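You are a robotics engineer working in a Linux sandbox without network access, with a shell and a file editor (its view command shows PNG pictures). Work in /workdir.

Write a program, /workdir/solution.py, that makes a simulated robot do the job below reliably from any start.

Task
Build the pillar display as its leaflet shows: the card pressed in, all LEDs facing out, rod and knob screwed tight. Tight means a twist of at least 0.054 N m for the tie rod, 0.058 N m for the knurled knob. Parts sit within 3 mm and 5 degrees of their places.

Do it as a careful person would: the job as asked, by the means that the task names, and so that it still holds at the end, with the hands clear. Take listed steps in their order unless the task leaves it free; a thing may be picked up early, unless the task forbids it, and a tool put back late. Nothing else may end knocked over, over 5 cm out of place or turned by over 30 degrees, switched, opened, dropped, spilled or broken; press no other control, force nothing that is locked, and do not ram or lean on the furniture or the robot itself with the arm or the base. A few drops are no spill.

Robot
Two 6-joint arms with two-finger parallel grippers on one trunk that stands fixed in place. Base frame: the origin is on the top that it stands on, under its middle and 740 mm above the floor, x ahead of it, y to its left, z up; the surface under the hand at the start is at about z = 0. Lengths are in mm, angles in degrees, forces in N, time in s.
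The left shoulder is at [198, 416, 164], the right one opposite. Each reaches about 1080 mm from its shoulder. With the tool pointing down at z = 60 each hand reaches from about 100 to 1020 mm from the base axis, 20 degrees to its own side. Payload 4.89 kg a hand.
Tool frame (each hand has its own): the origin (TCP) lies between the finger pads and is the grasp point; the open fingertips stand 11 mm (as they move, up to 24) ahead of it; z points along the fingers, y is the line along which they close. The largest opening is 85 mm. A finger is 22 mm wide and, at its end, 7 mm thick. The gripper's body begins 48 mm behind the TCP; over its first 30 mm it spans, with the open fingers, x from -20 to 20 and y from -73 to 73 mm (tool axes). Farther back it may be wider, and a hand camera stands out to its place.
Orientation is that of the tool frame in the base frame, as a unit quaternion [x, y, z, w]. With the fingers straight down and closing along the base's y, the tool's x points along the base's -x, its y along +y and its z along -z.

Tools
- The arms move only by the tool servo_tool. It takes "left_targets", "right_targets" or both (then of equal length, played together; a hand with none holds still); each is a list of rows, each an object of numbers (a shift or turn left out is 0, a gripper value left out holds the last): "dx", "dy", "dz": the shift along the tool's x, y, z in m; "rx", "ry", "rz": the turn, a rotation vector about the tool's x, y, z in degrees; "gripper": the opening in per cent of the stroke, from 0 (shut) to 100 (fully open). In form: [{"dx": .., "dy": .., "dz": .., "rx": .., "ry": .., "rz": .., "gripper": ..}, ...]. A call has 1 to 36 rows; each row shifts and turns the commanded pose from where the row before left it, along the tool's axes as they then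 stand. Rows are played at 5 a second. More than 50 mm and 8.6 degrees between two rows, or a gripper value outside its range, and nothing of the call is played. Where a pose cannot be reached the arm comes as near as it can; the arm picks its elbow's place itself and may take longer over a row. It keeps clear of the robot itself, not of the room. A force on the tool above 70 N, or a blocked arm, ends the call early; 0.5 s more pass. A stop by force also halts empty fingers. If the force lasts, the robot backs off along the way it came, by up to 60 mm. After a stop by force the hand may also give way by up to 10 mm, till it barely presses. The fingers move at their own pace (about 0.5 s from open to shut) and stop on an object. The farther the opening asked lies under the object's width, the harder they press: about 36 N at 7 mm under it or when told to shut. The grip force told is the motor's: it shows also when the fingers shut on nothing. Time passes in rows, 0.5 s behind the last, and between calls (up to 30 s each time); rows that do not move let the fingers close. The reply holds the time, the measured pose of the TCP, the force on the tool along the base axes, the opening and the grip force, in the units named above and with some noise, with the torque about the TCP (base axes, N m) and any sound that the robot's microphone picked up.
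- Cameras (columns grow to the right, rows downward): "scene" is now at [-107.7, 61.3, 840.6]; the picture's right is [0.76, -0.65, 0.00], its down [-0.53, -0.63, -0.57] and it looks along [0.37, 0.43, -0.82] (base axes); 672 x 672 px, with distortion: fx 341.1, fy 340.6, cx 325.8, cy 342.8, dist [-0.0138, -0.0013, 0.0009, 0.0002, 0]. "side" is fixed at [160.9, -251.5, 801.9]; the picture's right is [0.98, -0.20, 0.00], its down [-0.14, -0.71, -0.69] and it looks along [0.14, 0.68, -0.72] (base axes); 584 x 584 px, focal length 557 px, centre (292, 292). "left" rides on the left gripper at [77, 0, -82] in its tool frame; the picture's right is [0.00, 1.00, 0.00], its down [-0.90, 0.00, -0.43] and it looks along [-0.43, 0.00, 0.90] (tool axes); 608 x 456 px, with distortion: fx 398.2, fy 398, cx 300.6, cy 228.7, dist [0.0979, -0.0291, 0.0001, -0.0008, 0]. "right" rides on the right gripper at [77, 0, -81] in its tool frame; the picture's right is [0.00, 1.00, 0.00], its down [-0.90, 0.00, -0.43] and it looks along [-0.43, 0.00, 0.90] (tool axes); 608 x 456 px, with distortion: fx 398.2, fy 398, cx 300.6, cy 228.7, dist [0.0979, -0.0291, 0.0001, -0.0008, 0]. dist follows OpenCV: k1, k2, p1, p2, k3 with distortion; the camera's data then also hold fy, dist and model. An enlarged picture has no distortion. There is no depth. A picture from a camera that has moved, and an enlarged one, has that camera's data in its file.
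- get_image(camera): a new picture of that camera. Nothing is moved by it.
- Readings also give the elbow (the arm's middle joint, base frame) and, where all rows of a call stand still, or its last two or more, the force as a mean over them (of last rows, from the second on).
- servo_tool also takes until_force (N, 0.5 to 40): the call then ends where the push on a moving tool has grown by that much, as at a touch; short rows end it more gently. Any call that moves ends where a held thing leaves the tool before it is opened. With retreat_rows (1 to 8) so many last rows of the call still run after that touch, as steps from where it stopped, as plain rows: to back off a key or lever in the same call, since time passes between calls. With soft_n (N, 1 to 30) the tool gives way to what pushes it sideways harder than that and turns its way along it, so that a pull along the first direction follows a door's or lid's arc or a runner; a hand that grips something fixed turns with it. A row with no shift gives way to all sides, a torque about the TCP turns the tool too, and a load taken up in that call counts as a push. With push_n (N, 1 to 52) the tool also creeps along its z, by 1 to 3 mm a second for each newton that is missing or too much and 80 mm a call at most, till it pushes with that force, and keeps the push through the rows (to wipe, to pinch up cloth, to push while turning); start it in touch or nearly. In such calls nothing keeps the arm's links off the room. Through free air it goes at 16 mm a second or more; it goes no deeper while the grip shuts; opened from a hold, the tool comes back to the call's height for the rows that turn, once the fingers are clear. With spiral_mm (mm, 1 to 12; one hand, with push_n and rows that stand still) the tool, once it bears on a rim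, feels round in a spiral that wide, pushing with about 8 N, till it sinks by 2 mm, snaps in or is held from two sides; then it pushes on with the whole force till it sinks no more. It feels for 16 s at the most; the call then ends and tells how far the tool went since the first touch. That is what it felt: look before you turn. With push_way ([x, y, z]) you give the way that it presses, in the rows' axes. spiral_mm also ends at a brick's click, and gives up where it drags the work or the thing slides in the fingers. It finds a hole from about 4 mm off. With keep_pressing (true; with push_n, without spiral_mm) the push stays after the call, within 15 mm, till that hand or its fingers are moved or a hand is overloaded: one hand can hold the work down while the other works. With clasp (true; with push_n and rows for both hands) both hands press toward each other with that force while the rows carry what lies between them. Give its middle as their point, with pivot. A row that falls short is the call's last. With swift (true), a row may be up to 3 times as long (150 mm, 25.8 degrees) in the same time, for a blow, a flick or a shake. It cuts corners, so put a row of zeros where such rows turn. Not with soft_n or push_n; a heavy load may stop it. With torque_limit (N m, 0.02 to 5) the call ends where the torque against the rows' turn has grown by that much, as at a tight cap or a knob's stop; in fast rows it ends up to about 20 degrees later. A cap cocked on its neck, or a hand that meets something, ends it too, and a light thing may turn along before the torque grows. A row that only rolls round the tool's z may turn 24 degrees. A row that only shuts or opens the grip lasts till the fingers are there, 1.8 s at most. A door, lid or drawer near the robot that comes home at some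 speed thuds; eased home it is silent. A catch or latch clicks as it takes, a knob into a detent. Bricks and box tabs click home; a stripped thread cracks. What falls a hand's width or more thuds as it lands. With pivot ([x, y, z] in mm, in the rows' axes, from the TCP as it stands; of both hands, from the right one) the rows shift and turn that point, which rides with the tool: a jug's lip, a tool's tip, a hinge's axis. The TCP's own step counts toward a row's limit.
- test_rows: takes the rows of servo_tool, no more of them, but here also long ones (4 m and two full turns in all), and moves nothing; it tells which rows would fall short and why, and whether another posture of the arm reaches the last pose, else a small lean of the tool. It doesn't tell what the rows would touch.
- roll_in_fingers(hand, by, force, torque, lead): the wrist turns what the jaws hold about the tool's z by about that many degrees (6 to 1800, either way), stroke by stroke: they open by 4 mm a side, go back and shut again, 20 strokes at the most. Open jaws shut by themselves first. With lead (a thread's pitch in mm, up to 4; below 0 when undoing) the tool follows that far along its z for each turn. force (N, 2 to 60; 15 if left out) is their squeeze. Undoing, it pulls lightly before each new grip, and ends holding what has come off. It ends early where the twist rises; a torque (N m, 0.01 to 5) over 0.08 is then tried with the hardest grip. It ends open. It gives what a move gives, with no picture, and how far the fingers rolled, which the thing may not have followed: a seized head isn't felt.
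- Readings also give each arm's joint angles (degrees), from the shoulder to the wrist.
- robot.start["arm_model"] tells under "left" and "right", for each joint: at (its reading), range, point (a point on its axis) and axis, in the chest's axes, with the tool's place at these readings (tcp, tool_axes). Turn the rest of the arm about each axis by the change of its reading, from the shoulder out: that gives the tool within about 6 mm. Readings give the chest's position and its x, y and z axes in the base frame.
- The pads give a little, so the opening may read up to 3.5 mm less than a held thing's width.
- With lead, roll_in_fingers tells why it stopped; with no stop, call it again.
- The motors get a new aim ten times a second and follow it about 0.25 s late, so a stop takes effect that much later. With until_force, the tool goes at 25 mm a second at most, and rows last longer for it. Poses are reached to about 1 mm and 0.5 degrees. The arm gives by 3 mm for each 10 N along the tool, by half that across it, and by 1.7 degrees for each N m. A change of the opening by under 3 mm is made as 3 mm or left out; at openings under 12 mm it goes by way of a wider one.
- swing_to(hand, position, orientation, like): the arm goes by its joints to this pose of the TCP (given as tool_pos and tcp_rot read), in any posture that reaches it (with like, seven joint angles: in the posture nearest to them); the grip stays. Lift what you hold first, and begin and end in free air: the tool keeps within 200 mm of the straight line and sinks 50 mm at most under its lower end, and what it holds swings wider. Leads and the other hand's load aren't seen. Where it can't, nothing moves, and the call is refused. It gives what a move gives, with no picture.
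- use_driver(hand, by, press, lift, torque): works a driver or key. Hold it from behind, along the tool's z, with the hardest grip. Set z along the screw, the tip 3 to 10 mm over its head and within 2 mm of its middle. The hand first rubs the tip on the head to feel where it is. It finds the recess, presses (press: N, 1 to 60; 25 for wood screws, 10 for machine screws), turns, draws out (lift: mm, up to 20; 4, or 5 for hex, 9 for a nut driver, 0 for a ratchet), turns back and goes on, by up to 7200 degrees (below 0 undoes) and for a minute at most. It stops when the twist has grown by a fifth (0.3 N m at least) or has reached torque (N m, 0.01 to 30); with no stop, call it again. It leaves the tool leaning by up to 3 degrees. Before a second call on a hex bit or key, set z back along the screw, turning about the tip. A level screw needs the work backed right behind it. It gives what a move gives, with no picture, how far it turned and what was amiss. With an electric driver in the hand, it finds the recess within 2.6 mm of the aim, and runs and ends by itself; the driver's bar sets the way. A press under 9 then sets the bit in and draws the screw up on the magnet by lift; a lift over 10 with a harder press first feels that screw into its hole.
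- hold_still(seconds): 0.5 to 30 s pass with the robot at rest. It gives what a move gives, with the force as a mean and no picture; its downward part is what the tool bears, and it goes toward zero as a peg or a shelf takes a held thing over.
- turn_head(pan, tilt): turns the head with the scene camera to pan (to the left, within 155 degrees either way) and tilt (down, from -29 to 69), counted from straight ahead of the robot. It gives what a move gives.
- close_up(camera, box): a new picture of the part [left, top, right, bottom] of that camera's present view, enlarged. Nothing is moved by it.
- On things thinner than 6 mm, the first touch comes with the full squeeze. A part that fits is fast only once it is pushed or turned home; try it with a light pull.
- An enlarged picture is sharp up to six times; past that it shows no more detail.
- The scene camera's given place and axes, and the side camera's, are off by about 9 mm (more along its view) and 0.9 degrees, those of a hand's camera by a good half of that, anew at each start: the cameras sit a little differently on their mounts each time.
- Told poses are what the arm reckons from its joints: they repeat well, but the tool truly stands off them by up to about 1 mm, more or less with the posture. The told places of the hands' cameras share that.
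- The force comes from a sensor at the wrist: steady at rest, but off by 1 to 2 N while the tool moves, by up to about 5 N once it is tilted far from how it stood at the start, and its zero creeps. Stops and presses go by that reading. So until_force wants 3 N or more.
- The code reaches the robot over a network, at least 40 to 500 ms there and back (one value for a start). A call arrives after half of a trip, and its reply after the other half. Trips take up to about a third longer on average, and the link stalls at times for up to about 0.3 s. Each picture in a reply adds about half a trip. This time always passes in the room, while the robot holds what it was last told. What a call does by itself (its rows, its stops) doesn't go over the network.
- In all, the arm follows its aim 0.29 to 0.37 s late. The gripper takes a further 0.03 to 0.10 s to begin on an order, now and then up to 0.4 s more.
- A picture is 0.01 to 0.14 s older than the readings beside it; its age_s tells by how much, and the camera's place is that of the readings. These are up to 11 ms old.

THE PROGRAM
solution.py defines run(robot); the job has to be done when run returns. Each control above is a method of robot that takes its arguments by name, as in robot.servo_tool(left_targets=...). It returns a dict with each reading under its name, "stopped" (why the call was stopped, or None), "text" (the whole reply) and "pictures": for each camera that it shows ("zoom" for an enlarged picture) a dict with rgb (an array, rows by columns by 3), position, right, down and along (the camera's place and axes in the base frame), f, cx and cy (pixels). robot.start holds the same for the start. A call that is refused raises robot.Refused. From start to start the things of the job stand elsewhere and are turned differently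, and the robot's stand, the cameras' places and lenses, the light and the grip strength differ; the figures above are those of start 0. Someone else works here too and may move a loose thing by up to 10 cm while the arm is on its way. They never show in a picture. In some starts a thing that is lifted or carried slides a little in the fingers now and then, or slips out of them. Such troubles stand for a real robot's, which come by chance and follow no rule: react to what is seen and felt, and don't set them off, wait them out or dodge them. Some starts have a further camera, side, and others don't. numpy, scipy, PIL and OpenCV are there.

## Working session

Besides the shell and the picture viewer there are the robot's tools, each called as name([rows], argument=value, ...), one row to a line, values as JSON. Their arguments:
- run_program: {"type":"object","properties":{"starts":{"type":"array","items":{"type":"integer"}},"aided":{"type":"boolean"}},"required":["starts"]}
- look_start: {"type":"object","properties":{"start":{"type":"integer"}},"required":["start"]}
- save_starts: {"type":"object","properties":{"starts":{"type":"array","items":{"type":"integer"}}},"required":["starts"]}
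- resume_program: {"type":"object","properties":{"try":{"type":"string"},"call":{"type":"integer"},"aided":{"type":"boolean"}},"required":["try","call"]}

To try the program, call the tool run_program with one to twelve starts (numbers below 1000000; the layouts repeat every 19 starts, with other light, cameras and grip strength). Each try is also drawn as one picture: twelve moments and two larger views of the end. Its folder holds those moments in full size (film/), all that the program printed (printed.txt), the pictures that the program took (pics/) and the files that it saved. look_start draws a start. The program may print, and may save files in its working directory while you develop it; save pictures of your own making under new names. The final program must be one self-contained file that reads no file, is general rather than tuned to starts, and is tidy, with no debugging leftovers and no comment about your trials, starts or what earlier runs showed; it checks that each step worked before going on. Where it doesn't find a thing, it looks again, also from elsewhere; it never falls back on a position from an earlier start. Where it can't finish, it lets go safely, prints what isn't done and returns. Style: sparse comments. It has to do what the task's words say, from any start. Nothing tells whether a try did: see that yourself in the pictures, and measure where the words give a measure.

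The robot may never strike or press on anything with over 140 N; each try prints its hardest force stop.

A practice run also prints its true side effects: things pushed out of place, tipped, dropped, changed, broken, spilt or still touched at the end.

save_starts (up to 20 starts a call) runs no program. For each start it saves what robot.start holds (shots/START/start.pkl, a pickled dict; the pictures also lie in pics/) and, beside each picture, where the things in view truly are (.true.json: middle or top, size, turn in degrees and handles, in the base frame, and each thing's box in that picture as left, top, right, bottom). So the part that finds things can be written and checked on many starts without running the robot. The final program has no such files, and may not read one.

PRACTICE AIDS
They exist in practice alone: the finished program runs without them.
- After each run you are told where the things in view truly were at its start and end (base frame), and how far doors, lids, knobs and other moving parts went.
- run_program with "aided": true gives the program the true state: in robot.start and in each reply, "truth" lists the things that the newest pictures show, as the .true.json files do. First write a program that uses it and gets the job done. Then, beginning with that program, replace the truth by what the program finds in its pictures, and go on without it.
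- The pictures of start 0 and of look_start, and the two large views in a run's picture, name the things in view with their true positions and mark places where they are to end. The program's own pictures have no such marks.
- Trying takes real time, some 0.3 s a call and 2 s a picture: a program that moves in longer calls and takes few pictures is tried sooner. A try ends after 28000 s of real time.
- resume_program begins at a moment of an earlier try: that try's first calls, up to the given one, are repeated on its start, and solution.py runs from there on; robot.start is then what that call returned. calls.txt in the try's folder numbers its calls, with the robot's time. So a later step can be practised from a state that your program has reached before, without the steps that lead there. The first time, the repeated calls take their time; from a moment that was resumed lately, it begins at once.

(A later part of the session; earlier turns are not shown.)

```bash
cd /workdir && cat src/ee_stray.py; cat dev/notes.py; cat dev/inject.py; cat dev/ed.py; cat dev/path.py; ls dev; ls runs 2>/dev/null | tail -5; ls
```

```text
# ---------------------------------------------------------------- finding a part that has fallen

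# Long edges by which a part is hooked onto a line in space.
GUIDES = {
    'card': [((20, 0, 7), (20, 0, 59)), ((-20, 0, 59), (20, 0, 59))],
    'rod': [((r, 0, 7), (r, 0, 123)) for r in (3, 7, 12)],
    'post': [((7.5, y, 2), (7.5, y, 139)) for y in (7.5, 2.1)],
    'module': [((x, y, z), (x, y, 120 - z)) for x, y, z in ((29.4, -6.5, 0), (33, 0, 1.3), (24.5, 6.5, 2))]
    + [((-29.4, -6.5, 120), (29.4, -6.5, 120)), ((-24.5, 6.5, 118), (24.5, 6.5, 118))],
    'cap': [((49.5, -49.5, z), (49.5, 49.5, z)) for z in (0, 12)],
}
# Colours on a part: where they are, and on which face along y (0 for any).
MARKS = {
    'card': [('blue', lattice((-16.5, 16.5), (0,), (14, 35, 55)), 0), ('blue', lattice((0,), (0,), (18, 27)), 0),
             ('brass', lattice((-8, 8), (0,), (3.5,)), 0), ('light', lattice((-7, 7), (0,), (43,)), 0)],
    'rod': [('brass', lattice((0,), (0,), range(12, 120, 15)), 0)],
    'post': [],
    'module': [('green', lattice((-20, 0, 20), (6.5,), (6, 33, 60, 87, 114)), 1),
               ('dark', lattice((-24, 0, 24), (-6.5,), (6, 33, 60, 87, 114)), -1)],
    'cap': [('red', lattice((-42, 0, 42), (-42, 42), (6,)), 0)],
    'knob': [('dark', lattice((-7, 7), (-7, 7), (5, 12)), 0)],
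}


def placed(poses, points):
    return np.einsum('nij,kj->nki', poses[:, :3, :3], points) + poses[:, None, :3, 3]


def segments(view):
    """The straight edges in a picture, each as the rays to its two ends."""
    r, g, b = np.log(view.rgb + 15).transpose(2, 0, 1)
    images = (33 * (r + g + b) - 290, 128 + 110 * (r - g), 128 + 110 * (b - g))
    found = [cv2.createLineSegmentDetector().detect(np.clip(image, 0, 255).astype(np.uint8))[0] for image in images]
    uv = np.concatenate([f.reshape(-1, 2, 2) for f in found if f is not None] or [np.zeros((0, 2, 2))])
    uv = uv[norm(uv[:, 1] - uv[:, 0]) > 16]
    return np.concatenate([(uv - view.centre) / view.f, np.ones((len(uv), 2, 1))], -1) @ view.T[:3, :3].T


def edge_strength(views, points, tangents, blur):
    """How clearly edges through the points show, on the whole, in the views that take them in."""
    total = count = 0
    for view in views:
        uv = view.project(points)
        normals = unit(view.project(points + tangents) - uv)[..., ::-1] * (-1, 1)
        total, count = total + view.strength(uv, normals, blur) * view.inside(uv), count + view.inside(uv)
    return (total / (count + 0.5)).mean(-1)


def distances(points, things):
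    return np.min([box_distances(points, t.T, t.shape.boxes) for t in things], 0)


def strange_lines(views, part, things, centre, count=50):
    """The clearest straight edges in space that belong to none of the things and might be the part's."""
    rays, lines, longest = [segments(view) for view in views], [], np.ptp(part.shape.bounds, axis=0).max() + 8
    for i, j in itertools.combinations(range(len(views)), 2):
        a, b = views[i].T[:3, 3], views[j].T[:3, 3]
        planes = [unit(np.cross(rays[k][:, 0], rays[k][:, 1])) for k in (i, j)]
        p, q = np.nonzero(np.abs(planes[0] @ planes[1].T) < 0.98)
        ends = np.concatenate([
            eye + r * (((other - eye) @ n.T)[:, None] / (np.einsum('nkj,nj->nk', r, n) + 1e-12))[..., None]
            for eye, other, r, n in ((a, b, rays[i][p], planes[1][q]), (b, a, rays[j][q], planes[0][p]))], 1)
        along = np.einsum('nkj,nj->nk', ends, unit(ends[:, 1] - ends[:, 0]))
        shared = np.minimum(along[:, 1], along[:, 2:].max(1)) - np.maximum(along[:, 0], along[:, 2:].min(1))
        ends = np.take_along_axis(ends, along.argsort(1)[:, [0, 3], None], 1)
        length = np.ptp(along, axis=1)
        lines.append(ends[(shared > 0.5 * length) & (length > 25) & (length < longest) & (ends[..., 2].min(1) > -5)
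                          & (ends[..., 2].max(1) < 230) & (norm(ends.mean(1)[:, :2] - centre) < 330)])
    lines = np.concatenate(lines)
    points = lines[:, :1] + np.linspace(0.05, 0.95, 10)[:, None] * (lines[:, 1:] - lines[:, :1])
    if not len(lines):
        return []
    score = edge_strength(views, points, unit(lines[:, 1:] - lines[:, :1]), 1.25)
    score *= np.sqrt(norm(lines[:, 1] - lines[:, 0])) * (distances(points, things) > 1.5).mean(1) ** 2
    for view in views if MARKS[part.kind] else ():
        own = np.max([colours(view)[mark[0]] for mark in MARKS[part.kind]], 0).astype(np.float32)
        uv = view.project(points)
        score *= 0.5 + 0.5 * np.where(view.inside(uv), view.sample(cv2.dilate(own, np.ones((7, 7))), uv), 0.7).mean(1)
    chosen = []
    while len(chosen) < count and score.any():
        chosen.append(lines[score.argmax()])
        score[np.minimum(norm(lines - chosen[-1]).max(1), norm(lines - chosen[-1][::-1]).max(1)) < 4] = 0
    return chosen


def frame_on(a, b):
    """A frame midway between two points, with z along them."""
    T, z = shift(*(a + b) / 2), unit(b - a)
    x = unit(np.cross(z, (0.13, 0.57, 0.81)))
    T[:3, :3] = np.c_[x, np.cross(z, x), z]
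    return T


def hooked(kind, line):
    """Poses of a part that lay one of its long edges along the line."""
    rolls, poses = np.array([turn(z=a) for a in range(0, 360, 5 if kind in ('card', 'module', 'cap') else 20)]), []
    for guide in np.array(GUIDES[kind], float):
        spare = (norm(guide[1] - guide[0]) - norm(line[1] - line[0])) / 2
        for ends, along in itertools.product((line, line[::-1]), (0,) if spare < 3 else (-spare, spare)):
            poses += [frame_on(*ends) @ shift(z=along) @ rolls @ inv(frame_on(*guide))] if spare > -6 else []
    return np.concatenate(poses or [np.zeros((0, 4, 4))])


def knob_poses(things, centre):
    """Poses of the knob, standing or lying, on the table and on top of the things."""
    spots = lattice(*[np.arange(c - 250, c + 250, 4) for c in centre], (0,))
    for thing in things:
        for low, high in thing.shape.boxes:
            over = (np.abs(apply(inv(thing.T), spots) - (low + high) / 2) < (high - low) / 2)[:, :2].all(1)
            spots[over, 2] = np.maximum(spots[over, 2], thing.T[2, 3] + high[2])
    ways = [np.eye(4)] + [flat(0, 0, a, 13.6) @ turn(y=90) @ shift(z=-8.5) for a in range(0, 180, 30)]
    poses = np.repeat(np.array(ways)[None], len(spots), 0)
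    poses[..., :3, 3] += spots[:, None]
    return poses.reshape(-1, 4, 4)


def colour_score(views, kind, poses, things=()):
    """How far a part at each pose shows its colours where the things don't hide it, from 0 to 1."""
    total, count = np.full(len(poses), 0.5), np.ones(len(poses))
    for view, (colour, points, face) in itertools.product(views, MARKS[kind]):
        points = placed(poses, points)
        uv = view.project(points)
        facing = face * (unit(view.T[:3, 3] - poses[:, :3, 3]) * poses[:, :3, 1]).sum(1) >= 0.3 * abs(face)
        seen = view.inside(uv) & facing[:, None]
        if things:
            seen &= view.visible(points.reshape(-1, 3), [(t.T, t.shape.screens) for t in things]).reshape(seen.shape)
        total += (view.sample(colours(view)[colour].astype(np.float32), uv) * seen).sum(1)
        count += seen.sum(1)
    return total / count


def resting(shape, poses, things):
    """Which poses are borne by the table or a thing, and sunk into neither."""
    low, high = shape.bounds
    good = placed(poses, np.concatenate([lattice(*b.T) for b in shape.screens]))[..., 2].min(1) > -5
    core = placed(poses[good], lattice((0,), (0,), np.linspace(0.3, 0.7, 3) * high[2]))
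    skin = placed(poses[good], lattice(*np.linspace(low, high, 3).T))
    good[good] = (distances(core, things).max(1) > 0) & (np.minimum(distances(skin, things), skin[..., 2]).min(1) < 7)
    return good


def likely_poses(views, part, things, centre, count=24):
    """Poses that a fallen part may have, the likeliest first."""
    kind, shape = part.kind, part.shape
    poses = knob_poses(things, centre) if kind == 'knob' else np.concatenate(
        [hooked(kind, line) for line in strange_lines(views, part, things, centre)] + [np.zeros((0, 4, 4))])
    poses = poses[resting(shape, poses, things)]
    if not len(poses):
        return []
    score = colour_score(views, kind, poses)
    poses, score = poses[score >= 0.6 * score.max()], score[score >= 0.6 * score.max()]
    edges = [(a, b, round(norm(b - a) / 14 + 0.3)) for a, b in shape.edges]
    spots = np.array([(a + (b - a) * (k + 0.5) / n, unit(b - a)) for a, b, n in edges for k in range(n)])
    if len(spots):
        score *= np.concatenate([
            edge_strength(views, placed(some, spots[:, 0]), placed(some, spots[:, 1]) - some[:, None, :3, 3], 1.5)
            for some in np.array_split(poses, len(poses) // 2000 + 1)])
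    marks, chosen = placed(poses, lattice((0,), (0,), (0, shape.height)) + shape.bounds[1] * (0, 1, 0) * (kind == 'module')), []
    while len(chosen) < count and score.any():
        k = score.argmax()
        chosen.append(poses[k])
        score[norm(marks - marks[k]).max(1) < 6] = 0
    return chosen


def settle(views, part, T, things, rough=True):
    """Fits a part near pose T to all the views; gives how well it shows, from 0 to 1, and the pose."""
    ghost, sigma = Thing(part.kind, T), (4, 4, 4, 4, 4, 0 if part.shape.rounds else 8)
    for reaches in ((4, 3, 2), (1.8, 1.0, 0.6))[not rough:]:
        matches = [Match(view, [ghost], ghost.T @ shift(z=part.shape.height / 2), things) for view in views]
        refine(matches, sigma, reaches)
        ghost.local = max(matches, key=lambda m: len(m.points)).change @ ghost.T
    support = sum(m.fits.sum() for m in matches) / (sum(len(m.fits) for m in matches) + 30)
    colour = colour_score(views, part.kind, ghost.T[None], things)[0] if MARKS[part.kind] else 1
    return support * (0.4 + 0.6 * colour) * resting(part.shape, ghost.T[None], things)[0], ghost.T


def candidates(views, part, things, centre, seeds):
    """The poses in which the views may show a part, as (score, pose), the best first."""
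    poses = list(seeds) + likely_poses(views, part, things, centre)
    return sorted((settle(views, part, T, things) for T in poses), key=lambda f: -f[0])


def brightness_within(match, part, grid):
    """For each twist, how much of a dark part's ends would lie on something much brighter than the part."""
    points = apply(part.T, np.concatenate([lattice(np.linspace(a[0] + 1, b[0] - 1, 9), ((a[1] + b[1]) / 2,),
                                                   (a[2] + 1, a[2] + 8, b[2] - 8, b[2] - 1)) for a, b in part.shape.boxes]))
    points = apply(inv(match.frame), points[match.view.visible(points, [])])
    if len(points) < 5:
        return 0.0
    uv = np.array([match.pixels(x + match.x, points) for x in grid])
    level = np.log(match.view.sample(match.view.smooth, uv).min(-1) + 8)
    return ramp(level - np.median(level), 0.5, 0.9).mean(1)


def hanging(views, part, arm):
    """The pose of a held part that best fits the pictures, if it may have slid down and swung between the pads."""
    across, before = arm.T[:3, 1], part.T
    frame = arm.T @ shift(z=PAD)
    frame[:3, 0] = unit(np.cross(across, UP))
    frame[:3, 2] = np.cross(frame[:3, 0], across)
    tips = apply(arm.T, lattice((-11, 11), (0,), (fingertip(arm.opening),)))
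    least, most = -5, part.corners()[:, 2].max() - tips[:, 2].min()
    if part.kind == 'rod':
        least, most = (most - 36, most) if arm.opening < 9 else (least, most - 33)
    firm, tall, found = abs(arm.opening - arm.gripped) < 0.8, part.shape.height > 50, []
    grid = np.array([(0, 0, z, 0, a, 0) for z in np.arange(-3, 3, 0.5) for a in np.arange(-25 * tall, 25 * tall + 1) * 0.4])
    for view in views:
        view.told = views[-1].told
    for anchor in np.arange(least, max(most, 1) + 2, 6.0):
        ghost = Thing(part.kind, raised(before, -anchor))
        matches = [m for m in (Match(view, [ghost], frame) for view in views) if len(m.points) >= 5]
        refine(matches, (0, 1, 0, 0.7 if firm else 2, 0, 1), (1.2, 0.6) if firm else (2.5, 1.2, 0.6))
        slide, swing = np.abs(anchor - grid[:, 2]), np.abs(grid[:, 4])
        score = firm * (0.03 * (slide < 1.1) * (swing < 0.7) - 0.002 * slide) - 0.02 * swing ** 2 / (2 + slide + arm.slid)
        for m in matches:
            strength = m.view.strength(np.array([m.pixels(x + m.x) for x in grid]), m.normals(), 1.25)
            crossing = np.abs(m.tangents[:, 1]) > 0.7
            score += (strength[:, crossing].sum(1) / (crossing.sum() + 3) + 0.7 * strength[:, ~crossing].mean(1)
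                      - (0.8 * brightness_within(m, ghost, grid) if part.kind == 'module' else 0)) / len(matches)
        found += [(score.max(), frame @ twist(grid[score.argmax()]) @ inv(frame) @ ghost.T)] if matches else []
    ghost = Thing(part.kind, max(found, key=lambda f: f[0], default=(0, before))[1])
    matches = [Match(view, [ghost], frame, along=across) for view in views]
    refine(matches, (0.4 * tall, 0, 1, 0, 0.5 * tall, 0), (1.2, 0.6))
    return matches[-1].change @ ghost.T
import pickle,time,os
np.set_printoptions(precision=2,suppress=True,linewidth=200)
NOTES={'n':0,'job':None,'log':None}
def start_notes(job):
    NOTES['job']=job; NOTES['log']=open('log.txt','w'); NOTES['trace']=open('trace.txt','w'); NOTES['t0']=time.time(); os.makedirs('dbg',exist_ok=True)
def note(*a,match=None,view=None,more=None,pose=None,extra=None):
    job=NOTES['job']; a=list(a)
    if job is None: return
    if match is not None or view is not None:
        NOTES['n']+=1; name=f"dbg/{NOTES['n']:03d}_{a[0]}_{a[1]}"; v=view or match.view
        im=np.clip(v.rgb*1.5,0,255).astype(np.uint8)
        if match is not None:
            for p,f in zip(match.pixels(match.x),match.fits): cv2.circle(im,tuple((p*16).astype(int)),16,(255,255,0) if f else (255,0,255),-1,cv2.LINE_AA,4)
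            a+=[f'n={len(match.points)} s={match.support():.2f}',match.x]
        a+=[f"#{NOTES['n']}"]
        if pose is not None:
            g=Thing(a[1],pose)
            for p,q in v.project(apply(pose,edges_of(g,v.T[:3,3]))): cv2.line(im,tuple((p*16).astype(int)),tuple((q*16).astype(int)),(255,255,0),1,cv2.LINE_AA,4)
        cv2.imwrite(name+'.jpg',im[...,::-1],[cv2.IMWRITE_JPEG_QUALITY,88])
        th=job.world.things
        pickle.dump(dict(rgb=v.rgb.astype(np.uint8),f=v.f,centre=v.centre,told=v.told,eye=None if v.arm is None else v.arm.eye,screens=v.screens,balls=v.balls,ends=job.sight.ends,
            things=[(t.kind,t.T,th.index(t.parent) if t.parent in th else ('arm' if t.parent else None)) for t in th],
            chosen=[] if match is None else [th.index(t) for t in match.things if t in th],frame=None if match is None else match.frame,truth=NOTES.get('truth'),extra=extra or NOTES.get('extra'),pose=pose,more=[dict(rgb=w.rgb.astype(np.uint8),f=w.f,centre=w.centre,T=w.T,screens=w.screens,balls=w.balls) for w in more or []]),open(name+'.pkl','wb'))
    print(f"{job.rig.reply['time_s']:.0f}",*a,file=NOTES['log'],flush=True)
def trace(rig,arm,rows,options):
    if NOTES['job'] is None: return
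    r=rig.reply
    print(r['time_s'],arm.name[0],len(rows),options,arm.T[:3,3],arm.opening,r[arm.name+'_wrist_force'],(r['stopped'] or '')[:110],r.get('heard',''),{k:v for k,v in r.items() if k not in rig.robot.start and k not in ('heard','stopped','truth') and 'mean' not in k} or '',file=NOTES['trace'],flush=True)
def errs(arm,goal,n):
    if NOTES['job'] is None: return
    f=lambda A,B:np.r_[A[:3,3]-B[:3,3],Rotation.from_matrix(A[:3,:3]@B[:3,:3].T).as_rotvec(degrees=True)].round(3).tolist()
    print(repr((arm.name,n,f(goal,arm.aim),f(arm.T,goal),arm.config(arm.T).round(3).tolist())),file=open('errs.txt','a'))

TRUE={'card':'player card','rod':'tie rod','post':'corner post','module':'narrow led module','cap':'pillar cap','knob':'knurled knob','base':'pillar base','holder':'post holder','rack':'module holder'}
class Spy:
    def __init__(self,robot): self.r=robot
    def __getattr__(self,k):
        f=getattr(self.r,k)
        if k!='close_up': return f
        def g(**a):
            r=f(**a); NOTES['truth']=r.get('truth'); return r
        return g
def truth(part,T=None):
    if T is not None: part=Thing(part.kind,T)
    t=NOTES.get('truth')
    if not t: return ''
    if isinstance(t,dict): t=t.get('things',[])
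    mid=apply(part.T,part.shape.bounds.mean(0))
    c=[(np.array(x['centre'])-mid,x) for x in t if x['name']==TRUE[part.kind]]
    if not c: return 'TRUE none'
    d,x=min(c,key=lambda e:norm(e[0]))
    return f"TRUE {np.round(d@part.T[:3,:3],1)} tilt {x.get('tilt')}"
import copy,traceback
PLAN=dict(drop=0.2,slide=0.0,kinds=dict(card=2.5,rod=2.5,cap=2,knob=4),mover=0.15)
def run(robot):
    job=Job(robot); start_notes(job); rig=job.rig
    rng=np.random.default_rng(int(abs(robot.start['right_tool_pos'][1])*10+robot.start['pictures']['scene']['rgb'].sum()%1000))
    S=dict(mode=None,done=set(),stage='')
    take,move,aim,insert=job.take,rig.move,job.aim,job.insert
    def drop(arm):
        S['mode']=None; note('INJECT drop',arm.held.kind,np.round(arm.T[:3,3]))
        rig.servo(arm,[{'gripper':min((arm.opening+4)/0.852,100)},{},{},{},{},{}]); rig.servo(arm,[{'gripper':0}])
        raise Dropped('injected')
    def take2(o):
        part,arm,kind=o.part,o.arm,o.part.kind; S['stage']='take'; S['mode']=None
        fresh=id(part) not in S['done']; u=rng.random(); w0=(PLAN['kinds'] or {}).get(kind,1)
        if fresh and u<PLAN['slide'] and kind not in('cap','knob'):
            G=o.grasp; s=rng.uniform(0.15,1)*{'card':15,'rod':42,'post':27,'module':24}[kind]
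            aside=apply(G.G,(0,0,PAD))[0]; w=rng.uniform(-1,1)*s/12
            fake=copy.copy(G); fake.G=shift(z=s)@G.G@shift(z=PAD)@turn(y=w)@shift(z=-PAD)
            if kind=='module':
                P=apply(shift(z=s)@G.G,(0,0,PAD)); w=-math.copysign(rng.uniform(0.1,0.4)*s,aside); fake.G=shift(*P)@turn(y=-w)@shift(*-P)@shift(z=s)@G.G
            if kind=='rod' and s>26: fake.width=6
            o.grasp=fake
            try: r=take(o)
            finally: o.grasp=G
            S['done'].add(id(part)); part.local=part.local@fake.G@inv(G.G); note('INJECT slide',kind,f'{s:.0f} {w:.1f}'); return r
        r=take(o); S['done'].add(id(part))
        if fresh and rng.random()<PLAN['drop']*w0: S['mode']=rng.choice(['travel'])
        if S['mode']=='lift' : move(arm,shift(*rng.uniform(-4,4,2),rng.uniform(-15,5))@arm.aim); drop(arm)
        return r
    def move2(arm,poses,*a,**k):
        P=np.array(poses).reshape(-1,4,4)
        if S['mode']=='travel' and arm.held and len(P)>4 and norm(P[-1,:2,3]-arm.T[:2,3])>60:
            move(arm,P[:rng.integers(len(P)//4+1,len(P)*3//4+1)],*a,**k); drop(arm)
        return move(arm,poses,*a,**k)
    def insert2(o):
        if S['mode']: drop(o.arm)
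        return insert(o)
    look=job.sight.look
    def look2(arms,thing,*a,**k):
        if thing not in job.sight.unchecked and (thing.kind,) not in S['done'] and rng.random()<PLAN['mover']:
            S['done'].add((thing.kind,)); d=rng.uniform(25,100)*turn(z=rng.uniform(0,360))[:2,0]; w=rng.uniform(-25,25)
            thing.local=shift(*d)@thing.local@turn(z=w); note('INJECT mover',thing.kind,d.round(),round(w))
        return look(arms,thing,*a,**k)
    job.sight.look=look2
    job.take,rig.move,job.insert=take2,move2,insert2
    try: job.build(); print('built')
    except Trouble as t: print('Stopped',t,job.todo); note('STOP',t)
    except Exception: print(traceback.format_exc()[-900:]); note('CRASH')
    job.withdraw()
def sub(p,a,b):
    p={'e':'e_'}.get(p,p)
    p='/workdir/src/'+[f for f in __import__('os').listdir('/workdir/src') if f.startswith(p)][0]
    s=open(p).read(); assert s.count(a)==1,(p,s.count(a),a); open(p,'w').write(s.replace(a,b))
def cut(p,a,b,new):
    p={'e':'e_'}.get(p,p)
    p='/workdir/src/'+[f for f in __import__('os').listdir('/workdir/src') if f.startswith(p)][0]
    s=open(p).read(); assert s.count(a)==1,(p,s.count(a),a); i=s.index(a); j=len(s) if b is None else s.index(b,i+1); open(p,'w').write(s[:i]+new+s[j:])
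from resc import *
def world(run,n):
    s=int(run.split('start')[1])%19; w,th=setup(s); v,things,_,d=shot(run,n); w.things=things; th={t.kind:t for t in things if t.kind in TOPS}
    rig=Rig.__new__(Rig); rig.world=w; rig.arms=w.arms
    return w,th,rig,v
if __name__=='__main__':
    w,th,rig,v=world('038_start68',95); L,R=w.arms; L.T=L.aim=v.told@inv(MOUNT); R.T=R.aim=R.pose(np.array([0.68,540,720,0.08,0,0])); p=Planner(w)
    o=p.next_move('knob',th['base']); part=o.part; L.opening=46
    print(o.cost,L.config(part.T@o.grasp.G)*[57.3,1,1,57.3,57.3,57.3])
    print(w.room(L,[part.drawn(o.grasp.G,h) for h in range(0,300,20)],46,[part]))
    g=part.drawn(o.grasp.G,42.5); print(w.room(L,[L.aim,g],46), rig.route(L,g) is not None)
    path=rig.route(L,g); print(rig.in_the_way(L,path) if path else None)
base0.py
base1.py
build.py
chk.py
det2.py
det3.py
det_data.py
det_test.py
drops.py
ed.py
hand2.py
hand3.py
hand4.py
hand_test.py
he4.npy
inject.py
layouts.py
lib.py
m1.py
m2.py
m3.py
m4.py
meas.py
mont.py
moved.py
notes.py
path.py
plan_test.py
probe.py
resc.py
resc2.py
resc3.py
self.py
show.py
slips.py
stray_data.py
stray_test.py
t.py
tail_survey.py
why.py
038_start70
038_start71
038_start73
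038_start74
038_start75
dev
pics
runs
shots
solution.py
src
start0
summ.py
summ2.py
```

```bash
cd /workdir && ls runs/038_start73 && grep -n "card" runs/038_start73/log.txt | head -50; grep -h "card [0-9]" runs/03[0-8]*/log.txt | head -80
```

```text
calls.txt
dbg
errs.txt
film
film.png
log.txt
pics
printed.txt
solution.py
trace.txt
19:126 choose card right 4.0 base [ 0. 17. 36.] 7 22
21:136 pin card 0.00 [-1.92 -0.03 -0.07 -0.97  0.13 -0.03] TRUE [ 1.3 -0.5  0.8] tilt 1 n=124 s=0.84 [-1.86  0.38 -0.07 -0.97  0.13 -0.03] #11
22:142 seize card False 6.6 [-0.05 -0.28  0.29 -0.16  0.35  0.18] [0.84 0.18 1.65]
23:145 hand card 1 [ 0.2   0.01  0.34  0.   -0.09  0.  ] TRUE [ 1.6 -0.5 -0.4] tilt 1 n=95 s=0.00 [0. 0. 0. 0. 0. 0.] #12
29:153 hand card 1 [ 0.15 -0.   -0.05  0.   -0.    0.  ] TRUE [ 1.6 -0.2  0.1] tilt 0 n=100 s=0.00 [0. 0. 0. 0. 0. 0.] #14
30:158 over card (0, 0) [ 0.   -0.4  11.43  0.18 -0.06  0.22]
31:161 touch card True [-0.25  0.2   5.42  0.22 -0.12 -0.04] [-0.8 -0.9  0.2] TRUE [  1.7 -22.3  37.2] tilt 0
33:163 card 15 5.4 None [-0.6 -0.6  0.2]
34:164 card 25 4.6 None [-0.7 -2.6 -0.8]
229 pin card 0.00 n=59 s=0.67 [-0.14  0.96 -0.04  0.09  0.02  0.26] #23
238 hand card 0.86 0.86 [ 0.35 -0.   -0.31 -0.   -0.31  0.  ] TRUE [-0.5 -0.3  0.1] tilt 0 n=10 s=0.71 [ 0.1   0.   -0.31  0.   -0.31  0.  ] #24
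247 hand card 0.86 0.86 [-0.09  0.   -0.02  0.    0.08  0.  ] TRUE [-0.3  0.  -0. ] tilt 0 n=10 s=0.71 [-0.02  0.   -0.02  0.    0.08  0.  ] #26
260 card 15 0.0 None [-0.3 -0.1  2.8]
109 pin card 0.00 n=58 s=0.85 [ 0.94  0.66 -0.06 -0.58 -0.09 -0.18] #9
119 hand card 0.59 0.59 [ 0.32 -0.    0.25 -0.   -0.36 -0.  ] TRUE [-1.  -0.6 -1.2] tilt 1 n=12 s=0.44 [-0.03  0.    0.25  0.    0.36  0.  ] #10
127 hand card 0.71 0.71 [ 0.41  0.    0.08  0.   -0.16  0.  ] TRUE [-0.7  0.8 -1. ] tilt 1 n=12 s=0.56 [-0.28  0.    0.08  0.    0.16  0.  ] #12
138 card 15 6.7 None [ 0.1 -1.1  1.2]
147 card 15 0.2 snap [-0.6 -1.   1.5]
150 card 0.1 [-0.2 -0.9  1.9]
171 pin card 0.00 n=60 s=0.83 [-0.6   1.45  0.13  0.13  0.03  0.03] #19
178 hand card 0.75 0.75 [-0.06 -0.   -0.07 -0.   -0.12  0.  ] TRUE [ 1.7 -0.4 -0.4] tilt 1 n=11 s=0.60 [ 0.17  0.   -0.05  0.    0.12  0.  ] #20
184 hand card 0.82 0.82 [-0.05 -0.   -0.1   0.    0.02 -0.  ] TRUE [ 1.6 -0.2  0.4] tilt 1 n=11 s=0.67 [ 0.03  0.   -0.1   0.   -0.02  0.  ] #22
194 card 15 -1.1 snap [-0.1  0.5  1. ]
142 pin card 0.00 n=56 s=0.75 [-0.29  0.4   0.03  0.21 -0.01  0.31] #15
150 hand card 0.90 0.90 [-0.08  0.    0.05  0.   -0.1   0.  ] TRUE [-0.8 -0.7 -0.5] tilt 0 n=12 s=0.75 [-0.16  0.    0.05  0.   -0.1   0.  ] #16
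160 hand card 0.90 0.90 [ 0.16  0.   -0.16  0.   -0.07 -0.  ] TRUE [ 0.5 -0.3  0.1] tilt 0 n=12 s=0.75 [ 0.1   0.   -0.16  0.   -0.07  0.  ] #18
172 card 15 -0.8 snap [-0.3  0.1  0.6]
184 pin card 0.00 [ 0.21  0.3   0.15 -0.57  0.   -0.25] TRUE [-0.2 -0.3  0.4] tilt 1 n=58 s=0.89 [ 0.21  0.54  0.14 -0.57  0.   -0.25] #20
191 hand card 0.88 0.88 [-0.12 -0.    0.36 -0.   -0.07 -0.  ] TRUE [-0.3  0.4 -0.7] tilt 1 n=11 s=0.73 [-0.17  0.    0.36  0.   -0.07  0.  ] #21
199 hand card 0.88 0.88 [ 0.01 -0.    0.02  0.   -0.01 -0.  ] TRUE [-0.2 -0.5 -0.9] tilt 0 n=11 s=0.73 [-0.    0.    0.02  0.   -0.01  0.  ] #23
209 card 15 -0.6 snap [1.4 0.7 1.3]
182 pin card 0.00 [ 0.4  -0.25 -0.01 -0.64 -0.04 -0.1 ] TRUE [0.1 0.1 0.4] tilt 1 n=58 s=0.94 [ 0.38  0.02 -0.01 -0.64 -0.04 -0.1 ] #19
190 hand card 0.71 0.71 [-0.2  -0.    0.03 -0.   -0.05 -0.  ] TRUE [ 0.4 -0.4  0.3] tilt 1 n=12 s=0.56 [0.25 0.   0.03 0.   0.05 0.  ] #20
196 hand card 0.90 0.90 [ 0.06  0.   -0.02  0.   -0.14 -0.  ] TRUE [-0.3 -0.4 -0.4] tilt 0 n=12 s=0.75 [ 0.05  0.   -0.02  0.    0.14  0.  ] #22
207 card 15 -0.4 snap [-0.5 -1.2  1.9]
241 pin card 0.00 [ 0.29  1.12  0.05 -0.25  0.02 -0.23] TRUE [-1.   0.1  0.3] tilt 1 n=58 s=0.82 [ 0.3   1.22  0.05 -0.25  0.02 -0.23] #31
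250 hand card 0.84 0.84 [-0.36 -0.    0.29  0.   -0.03 -0.  ] TRUE [ 0.6 -0.1 -0.5] tilt 1 n=12 s=0.69 [0.39 0.   0.29 0.   0.03 0.  ] #32
257 hand card 0.90 0.90 [-0.17  0.   -0.12  0.    0.05  0.  ] TRUE [ 0.1 -0.8  0.7] tilt 0 n=12 s=0.75 [ 0.12  0.   -0.12  0.   -0.05  0.  ] #34
268 card 15 -0.3 snap [-2.1  0.6  1.6]
170 pin card 0.00 [ 0.28  0.77  0.12 -0.45 -0.02  0.21] TRUE [ 0.1 -0.1  0.5] tilt 1 n=61 s=0.86 [ 0.27  0.96  0.12 -0.45 -0.02  0.21] #19
179 hand card 0.86 0.86 [-0.18 -0.01  0.43 -0.   -0.03 -0.  ] TRUE [-0.4 -0.   0. ] tilt 1 n=10 s=0.71 [-0.2   0.    0.44  0.   -0.03  0.  ] #20
188 hand card 0.86 0.86 [-0.01 -0.   -0.06 -0.    0.08 -0.  ] TRUE [-0.5  0.3 -0.2] tilt 0 n=10 s=0.71 [ 0.06  0.   -0.07  0.    0.08  0.  ] #22
203 hand card 0.86 0.86 [ 0.05 -0.   -0.03  0.   -0.06  0.  ] TRUE [-0.4 -0.1  0.2] tilt 0 n=10 s=0.71 [ 0.01  0.   -0.02  0.   -0.06  0.  ] #24
212 hand card 0.86 0.86 [ 0.05 -0.   -0.01 -0.   -0.05  0.  ] TRUE [-0.7  0.  -0.6] tilt 1 n=10 s=0.71 [ 0.01  0.   -0.01  0.   -0.05  0.  ] #26
232 hand card 0.86 0.86 [-0.03 -0.    0.06  0.   -0.03 -0.  ] TRUE [-0.3 -0.5 -0.2] tilt 0 n=10 s=0.71 [-0.06  0.    0.06  0.   -0.03  0.  ] #28
256 pin card 0.00 [ 0.17 -0.46 -0.02 -0.08  0.05 -0.28] TRUE [-0.3  0.   0.7] tilt 1 n=61 s=0.89 [ 0.19 -0.43 -0.02 -0.08  0.05 -0.28] #30
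265 hand card 0.36 0.54 [ 0.21  0.11 -9.09  0.   -0.25 -0.  ] TRUE [-0.7  0.1  1.5] tilt 2 n=10 s=0.21 [-0.38  0.   -0.22  0.    0.48  0.  ] #31
268 hand card 0.58 0.58 [ 0.13  0.   -0.02  0.   -0.13 -0.  ] TRUE [-1.1 -0.4  1.7] tilt 2 n=10 s=0.43 [ 0.01  0.    0.    0.   -0.13  0.  ] #33
293 pin card 0.00 [ 0.58 -0.21 -0.05 -0.12  0.07  0.11] TRUE [-0.6 -0.1  0.6] tilt 1 n=60 s=0.89 [ 0.6  -0.16 -0.05 -0.12  0.07  0.11] #35
302 hand card 0.86 0.86 [-0.44  0.   -0.   -0.    0.12  0.  ] TRUE [-0.3 -0.   0.5] tilt 1 n=10 s=0.71 [-0.35  0.   -0.02  0.    0.12  0.  ] #36
312 hand card 0.86 0.86 [ 0.01 -0.    0.37 -0.   -0.23 -0.  ] TRUE [ 0.4 -0.2 -0.2] tilt 0 n=10 s=0.71 [-0.17  0.    0.41  0.   -0.23  0.  ] #38
322 hand card 0.86 0.86 [ 0.09  0.   -0.01 -0.   -0.11 -0.  ] TRUE [-0.7 -0.   0.4] tilt 0 n=10 s=0.71 [ 0.    0.    0.01  0.   -0.11  0.  ] #40
331 hand card 0.86 0.86 [-0.14  0.    0.06  0.    0.12 -0.  ] TRUE [ 0.1 -0.1 -0.3] tilt 1 n=10 s=0.71 [-0.04  0.    0.03  0.    0.12  0.  ] #42
346 hand card 0.15 0.42 [ 3.33  0.06 -8.26 -0.   -3.94 -0.01] TRUE [-0.5 -0.1  2.3] tilt 5 n=10 s=0.00 [0. 0. 0. 0. 0. 0.] #44
371 pin card 0.00 [ 0.03 -1.77 -0.03  0.02  0.   -0.46] TRUE [-0.6  0.6  0.8] tilt 1 n=62 s=0.68 [ 0.03 -1.78 -0.03  0.02  0.   -0.46] #46
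380 hand card 0.86 0.86 [ 0.07 -0.01  0.58  0.   -0.1  -0.  ] TRUE [ 0.3 -0.4 -0.2] tilt 0 n=10 s=0.71 [-0.01  0.    0.6   0.   -0.1   0.  ] #47
390 hand card 0.86 0.86 [ 0.03  0.   -0.06 -0.    0.05  0.  ] TRUE [-0.4 -0.   0.2] tilt 0 n=10 s=0.71 [ 0.06  0.   -0.07  0.    0.05  0.  ] #49
400 hand card 0.86 0.86 [ 0.01 -0.   -0.02  0.   -0.02  0.  ] TRUE [-0.   0.3 -0.1] tilt 1 n=10 s=0.71 [-0.    0.   -0.01  0.   -0.02  0.  ] #51
413 hand card 0.86 0.86 [-0.16 -0.    0.05 -0.    0.2   0.  ] TRUE [-0.5 -0.  -0.2] tilt 1 n=10 s=0.71 [0.   0.   0.02 0.   0.2  0.  ] #53
425 card 15 0.1 snap [1.7 0.6 1.3]
428 card 0.1 [1.3 0.4 1. ]
225 pin card 0.00 [-0.22  0.84 -0.07 -0.13  0.06  0.09] TRUE [-0.5 -0.5  0.3] tilt 1 n=59 s=0.86 [-0.2   0.89 -0.07 -0.13  0.06  0.09] #23
233 hand card 0.86 0.86 [-0.1   0.   -0.    0.   -0.23 -0.  ] TRUE [ 0.4 -0.5 -0.7] tilt 1 n=10 s=0.71 [-0.28  0.   -0.    0.   -0.23  0.  ] #24
242 hand card 0.79 0.79 [-0.05  0.   -0.08 -0.    0.12  0.  ] TRUE [ 0.1  0.2 -0.5] tilt 0 n=10 s=0.64 [ 0.04  0.   -0.08  0.    0.12  0.  ] #26
253 card 15 -0.4 snap [-0.6 -0.3  1.1]
113 pin card 0.00 [ 0.41  0.49  0.13 -0.42 -0.01  0.11] TRUE [ 0.1 -0.6  0.3] tilt 1 n=59 s=0.92 [ 0.4   0.67  0.13 -0.42 -0.01  0.11] #9
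120 hand card 0.29 0.58 [  0.08   0.12 -12.98  -0.    -0.19  -0.  ] TRUE [-1.4 -0.3  0.6] tilt 1 n=10 s=0.14 [0.21 0.   0.24 0.   0.06 0.  ] #10
129 drop card 0 h 140 [(array([-0.,  5., 41.]), 24)] #11
136 drop card 1 h 140 [(array([-0.,  5., 41.]), 24)] #12
145 drop card 2 h 140 [(array([-0.,  5., 41.]), 24)] #13
151 drop card 3 h 140 [(array([-0.,  5., 41.]), 24)] #14
155 pin card 0.00 [-0.01  0.72  0.03 -0.63  0.03 -0.1 ] TRUE [-0.  -0.2  0.4] tilt 1 n=56 s=0.90 [ 0.    0.98  0.03 -0.63  0.03 -0.1 ] #15
177 pin card 0.00 [ 0.24 -0.01  0.12 -0.46  0.   -0.13] TRUE [-0.  -0.6  0.4] tilt 2 n=57 s=0.79 [ 0.24  0.18  0.11 -0.46  0.   -0.13] #17
199 pin card 0.00 [-0.07  0.16  0.04 -0.38  0.02  0.  ] TRUE [ 0.9 -0.5  0.1] tilt 2 n=58 s=0.82 [-0.06  0.32  0.04 -0.38  0.02  0.  ] #19
207 hand card 0.36 0.55 [ -2.07   0.4  -14.83   0.     1.88   0.03] TRUE [ 0.2 -0.3 -0.1] tilt 2 n=10 s=0.21 [-0.18  0.   -0.21  0.   -0.09  0.  ] #20
220 drop card 0 h 191 [(array([ 75., -61.,   4.]), 90)] #21
224 drop card 1 h 191 [(array([ 75., -61.,   4.]), 90)] #22
228 drop card 2 h 191 [(array([ 75., -61.,   4.]), 90)] #23
234 drop card 3 h 191 [(array([ 75., -61.,   4.]), 90)] #24
162 pin card 0.00 [ 1.17  2.94  0.12  0.1  -0.04  0.75] TRUE [ 0.9 -1.8  0.1] tilt 1 n=62 s=0.68 [ 1.16  2.9   0.12  0.1  -0.04  0.75] #16
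170 hand card 0.30 0.46 [  0.61   0.01 -13.08  -0.     0.09   0.  ] TRUE [ 1.4 -1.5  0.9] tilt 1 n=9 s=0.15 [-0.09  0.    0.57  0.    0.34  0.  ] #17
182 drop card 0 h 140 [(array([ 1., -7., 41.]), 24)] #18
186 drop card 1 h 140 [(array([ 1., -7., 41.]), 24)] #19
190 drop card 2 h 140 [(array([ 1., -7., 41.]), 24)] #20
196 drop card 3 h 140 [(array([ 1., -7., 41.]), 24)] #21
198 pin card 0.00 [ 0.43  1.42 -0.12  0.11  0.07  0.35] TRUE [-0.7 -0.8  0.8] tilt 1 n=59 s=0.70 [ 0.45  1.37 -0.12  0.11  0.07  0.35] #17
206 hand card 0.40 0.61 [-3.73 -0.01 -9.35 -0.    3.85 -0.  ] TRUE [-0.4 -0.1  0.2] tilt 1 n=12 s=0.25 [-0.19  0.   -0.2   0.    0.06  0.  ] #18
217 drop card 0 h 139 back #19
228 pin card 0.00 [-0.53 -2.7   0.24 -0.18  0.01 -0.41] TRUE [-0.4  1.4  0.7] tilt 2 n=56 s=0.93 [-0.53 -2.63  0.24 -0.18  0.01 -0.41] #21
```

```bash
cd /workdir && cat dev/lib.py dev/show.py dev/chk.py dev/moved.py dev/resc.py dev/plan_test.py dev/build.py
```

```text
import sys,glob,pickle,time; sys.path.insert(0,'/workdir/dev')
exec(compile(''.join(open(p).read() for p in sorted(glob.glob('/workdir/src/*.py'))),'src','exec'))
from PIL import Image
Spy=lambda r:r
note=trace=errs=truth=lambda *a,**k:None
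from mont import mont
np.set_printoptions(precision=2,suppress=True,linewidth=170)
def view(d,eye=None):
    v=View.__new__(View); v.rgb=d['rgb'].astype(np.float32); v.f=d['f']; v.centre=d['centre']; v.told=d['told']; v.arm=None; v.screens=d.get('screens',[]); v.tag=d['tag']; v.d=d
    if d.get('tool') is not None:
        v.tool=d['tool']; v.arm=Arm('left',(60,420)); v.arm.eye=d.get('eye',np.eye(4)) if eye is None else eye
        if not v.screens: v.screens=[(v.tool,finger_boxes(85)+[[-2],[2]])]
    return v
def lines(v,E,img=None,col=(255,255,0),s=1,gain=1.3):
    im=cv2.resize(np.clip(v.rgb*gain,0,255).astype(np.uint8),None,fx=s,fy=s,interpolation=cv2.INTER_CUBIC) if img is None else img
    for a,b in np.clip((v.project(np.array(E,float).reshape(-1,3)).reshape(-1,2,2)+0.5)*s-0.5,-5000,5000):
        cv2.line(im,tuple((a*16).astype(int)),tuple((b*16).astype(int)),col,1,cv2.LINE_AA,4)
    return im
def old(name,h='left'):
    p=pickle.load(open(f'/workdir/runs/{name}.pkl','rb')); st=p.get('state')
    a=Arm(h,(60,420)); a.eye=twist(np.load('/workdir/dev/he4.npy')) if h=='left' else np.eye(4)
    a.T=shift(*st[h+'_tool_pos']); a.T[:3,:3]=Rotation.from_quat(st[h+'_tcp_rot']).as_matrix(); a.opening=st[h+'_gripper_width']
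    return View(p,a)
def draw(m,img=None,s=1,gain=1.5,T=None):
    v=m.view; im=cv2.resize(np.clip(v.rgb*gain,0,255).astype(np.uint8),None,fx=s,fy=s,interpolation=cv2.INTER_CUBIC) if img is None else img
    for p,f in zip((m.pixels(m.x)+0.5)*s-0.5,m.fits):
        cv2.circle(im,tuple((p*16).astype(int)),16,(255,255,0) if f else (255,0,255),-1,cv2.LINE_AA,4)
    return im
def shot(run,n):
    d=pickle.load(open(glob.glob(f'/workdir/runs/{run}*/dbg/{n:03d}_*.pkl')[0],'rb'))
    a=None
    if d['eye'] is not None: a=Arm('left',(60,420)); a.eye=d['eye']; a.T=d['told']@inv(MOUNT)
    v=View(d['rgb'],d['f'],d['centre'],d['told'],a,d['screens'],d['balls'])
    th=[Thing(k,T) for k,T,p in d['things']]
    for t,(k,T,p) in zip(th,d['things']):
        if p is not None: t.attach(a if p=='arm' else th[p],T)
    return v,th,[th[i] for i in d['chosen']],d
import sys,glob; sys.path.insert(0,'/workdir/dev')
from mont import mont
run=sys.argv[1]; fs=[glob.glob(f'/workdir/runs/{run}*/dbg/{int(n):03d}_*.jpg')[0] for n in sys.argv[2:]]
mont(fs,'/tmp/a.png',min(len(fs),3 if len(fs)>4 else 2),1.0 if len(fs)<=4 else 0.85)
import sys,glob,re
for d in sorted(glob.glob(f'/workdir/runs/{sys.argv[1]}*')):
    print('==',d.split('/')[-1])
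    L=open(d+'/log.txt').read().splitlines(); prev=''
    for l in L:
        w=l.split(); k=w[1]; nums=lambda s:[float(x) for x in re.findall(r'-?\d+\.?\d*',s)]
        B=re.findall(r'\[([^\]]*)\]',l); s=re.search(r' s=([\d.]+)',l); s=float(s.group(1)) if s else 1
        T=re.search(r'TRUE \[([^\]]*)\] tilt (\d+)',l); bad=T and (max(map(abs,nums(T.group(1))))>3.0 or int(T.group(2))>3)
        show= k in('trouble','dropped','room','far','near','found','slide','INJECT','STOP','CRASH','pin2') and not (k=='room' and '[0. 0.] [0. 0.]' in l) \
          or k=='survey' and min(nums(l)[-5:])<0.86 or k=='eye' and float(w[-1])>0.3 or k=='look' and s<0.55 or k in('seated','pin') and (s<0.42 or bad) and not (k=='pin' and '-0.' in w[3]) \
          or k=='hand' and (w[3]=='2' or bad) or k=='over' and '(0, 0)' not in l and '(0, 0)' in prev or k=='card' and w[2] in ('25','38') or k=='leaflet' and 'None' in l \
          or k=='choose' and w[5]!='base' or k=='pull' and float(w[-1])<3 or k=='there' and s<0.35 or k=='seize' and w[3]=='True'
        if k=='over': prev=l
        if k=='trouble' and 'injected' in l or k=='dropped' and 'INJECT' in last: show=False
        last=l
        if show:
            l=re.sub(r' n=\d+ s=[\d.]+ \[[^\]]*\]','',l) if k in('hand',) else re.sub(r'(s=[\d.]+) \[[^\]]*\]',r'\1',l)
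            l=re.sub(r'(\d\.\d)\d+',r'\1',l) if k in('hand','found','pin','pin2','over','seize') else l
            print(re.sub(r'\[ ','[',re.sub(r' +',' ',l))[:130])
    print('rolls',[int(float(re.search(r'([\d.]+) \[',l).group(1))) for l in L if ' roll ' in l],'locates',sum(' locate ' in l for l in L),'hops',sum(' over ' in l and '(0, 0)' not in l for l in L),'end',L[-1][:40])
import sys,glob,pickle,numpy as np
for d in sorted(glob.glob(f'/workdir/runs/{sys.argv[1]}*')):
    last={}
    for f in sorted(glob.glob(d+'/dbg/*.pkl')):
        t=pickle.load(open(f,'rb'))['truth']
        if isinstance(t,dict): t=t['things']
        for x in t or []:
            n=x['name']
            if n in ('pillar leaflet','pillar base','post holder','module holder','carrying handle','side lock'):
                p=np.r_[x['centre'][:2],x['yaw']]
                if n in last and (np.abs(p-last[n][0])>(1.6 if n=='pillar leaflet' else 3.5)).any(): print(d[-11:],n,last[n][1],f.split('/')[-1][:-4],p-last[n][0])
                last[n]=(p,f.split('/')[-1][:-4])
import sys; sys.path.insert(0,'/workdir/dev')
from lib import *
from plan_test import layout
def setup(s):
    L=layout(s); st=pickle.load(open(f'/workdir/shots/{s}/start.pkl','rb'))
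    arms=[Arm('left',(60,420)),Arm('right',(60,-420))]
    for a in arms:
        a.T=shift(*st[a.name+'_tool_pos']); a.T[:3,:3]=Rotation.from_quat(st[a.name+'_tcp_rot']).as_matrix(); a.calibrated=True
    w=World(arms); th={k:Thing(k,flat(*L[k])) for k in ('base','holder','rack','cap','knob')}
    w.things=list(th.values())+stock(th['holder'],th['rack'])
    lx,ly,lyaw=L['leaflet']; w.fence(flat(lx,ly,lyaw+90)@shift(-97),(lx+120,L['holder'][1]+320,-1200))
    return w,th
if __name__=='__main__':
  for s,pose in ((11,[322.7,604.1,39.0,-21.9,118.2,-113.9]),(17,[358.8,177.5,3.7,87.5,25.9,25.8]),(18,[442.1,589.9,3.7,-17.0,-117.2,118.4])):
    w,th=setup(s); p=Planner(w); card=[t for t in w.things if t.kind=='card'][0]; card.attach(None,twist(np.array(pose))); card.views=[1]
    print(s,card.T[:3,2],card.T[:3,1])
    for across in (0,1):
        ch=slanted_grasps('card',across)
        for arm in w.arms:
            a=p.rate(arm,[[card.drawn(g.G,h) for h in (0,25,32)] for g in ch],min(ch[0].width+SPARE,85),[card])
            b=p.rate(arm,[[card.drawn(g.G,1)] for g in ch],ch[0].width,[card])
            c=[p.seating(card,arm,g,th['holder'],[card.home[1]]) is not None for g in ch]
            print(across,arm.name,len(ch),(a<np.inf).sum(),(b<np.inf).sum(),sum(c),((a+b<np.inf)&c).sum())
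            if across:
              for g in ch:
                T=card.T@g.G
                if T[2,2]<-0.3 and arm.name=='left' and s==17: print('   ',np.round(T[2,2],2),T[2,3].round(1),w.room(arm,T,58,[card]).round(1),w.room(arm,raised(T,1),40,[card]).round(1))
import sys,time,pickle; sys.path.insert(0,'/workdir/dev')
from layouts import *
exec(''.join(open(f'/workdir/src/{n}.py').read() for n in ('a_shapes','b_arm','c_plan')))
np.set_printoptions(precision=0,suppress=True)
def setup(s):
    L=layout(s); st=pickle.load(open(f'/workdir/shots/{s}/start.pkl','rb'))
    arms=[Arm('left',(60,420)),Arm('right',(60,-420))]
    for a in arms:
        a.T=shift(*st[a.name+'_tool_pos']); a.T[:3,:3]=Rotation.from_quat(st[a.name+'_tcp_rot']).as_matrix()
    w=World(arms); th={k:Thing(k,flat(*L[k])) for k in ('base','holder','rack','cap','knob')}
    w.things=list(th.values())+stock(th['holder'],th['rack'])
    lx,ly,lyaw=L['leaflet']; w.fence(flat(lx,ly,lyaw+90)@shift(-97),(lx+120,L['holder'][1]+320,-1200))
    return w,th
if __name__=='__main__':
  for s in map(int,sys.argv[1:]):
    w,th=setup(s); p=Planner(w); t0=time.time(); out=[]; base=th['base']
    r,b=p.make_room(base,th['rack'],ORDER); t1=time.time()
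    th['rack'].local=shift(*r)@th['rack'].local; base.local=shift(*b)@base.local
    for kind in ORDER:
        o=p.next_move(kind,base)
        if o is None:
            out.append(kind[0].upper()+'---'); continue
        o.part.attach(base,o.target); o.arm.calibrated=True; o.arm.T=o.target@o.grasp.G
        out.append(f"{kind[0]}{o.arm.name[0].upper()}{o.cost:.0f}/{math.degrees(math.acos(-o.grasp.G[2,2])):.0f}")
    print(s,f'{t1-t0:.0f}s {time.time()-t1:.0f}s',r,b,' '.join(out),flush=True)
import sys,glob
s=''.join(open(p).read() for p in sorted(glob.glob('/workdir/src/*.py')))
if sys.argv[1:]==['final']: s=''.join(l for l in s.splitlines(True) if not l.rstrip().endswith('# DBG'))
else:
    s+='\n\n'+open('/workdir/dev/notes.py').read()
    for t in sys.argv[1:]: s+='\n\n'+open(t).read()
open('/workdir/solution.py','w').write(s)
compile(s,'solution.py','exec'); print(len(s.splitlines()),'lines')
```

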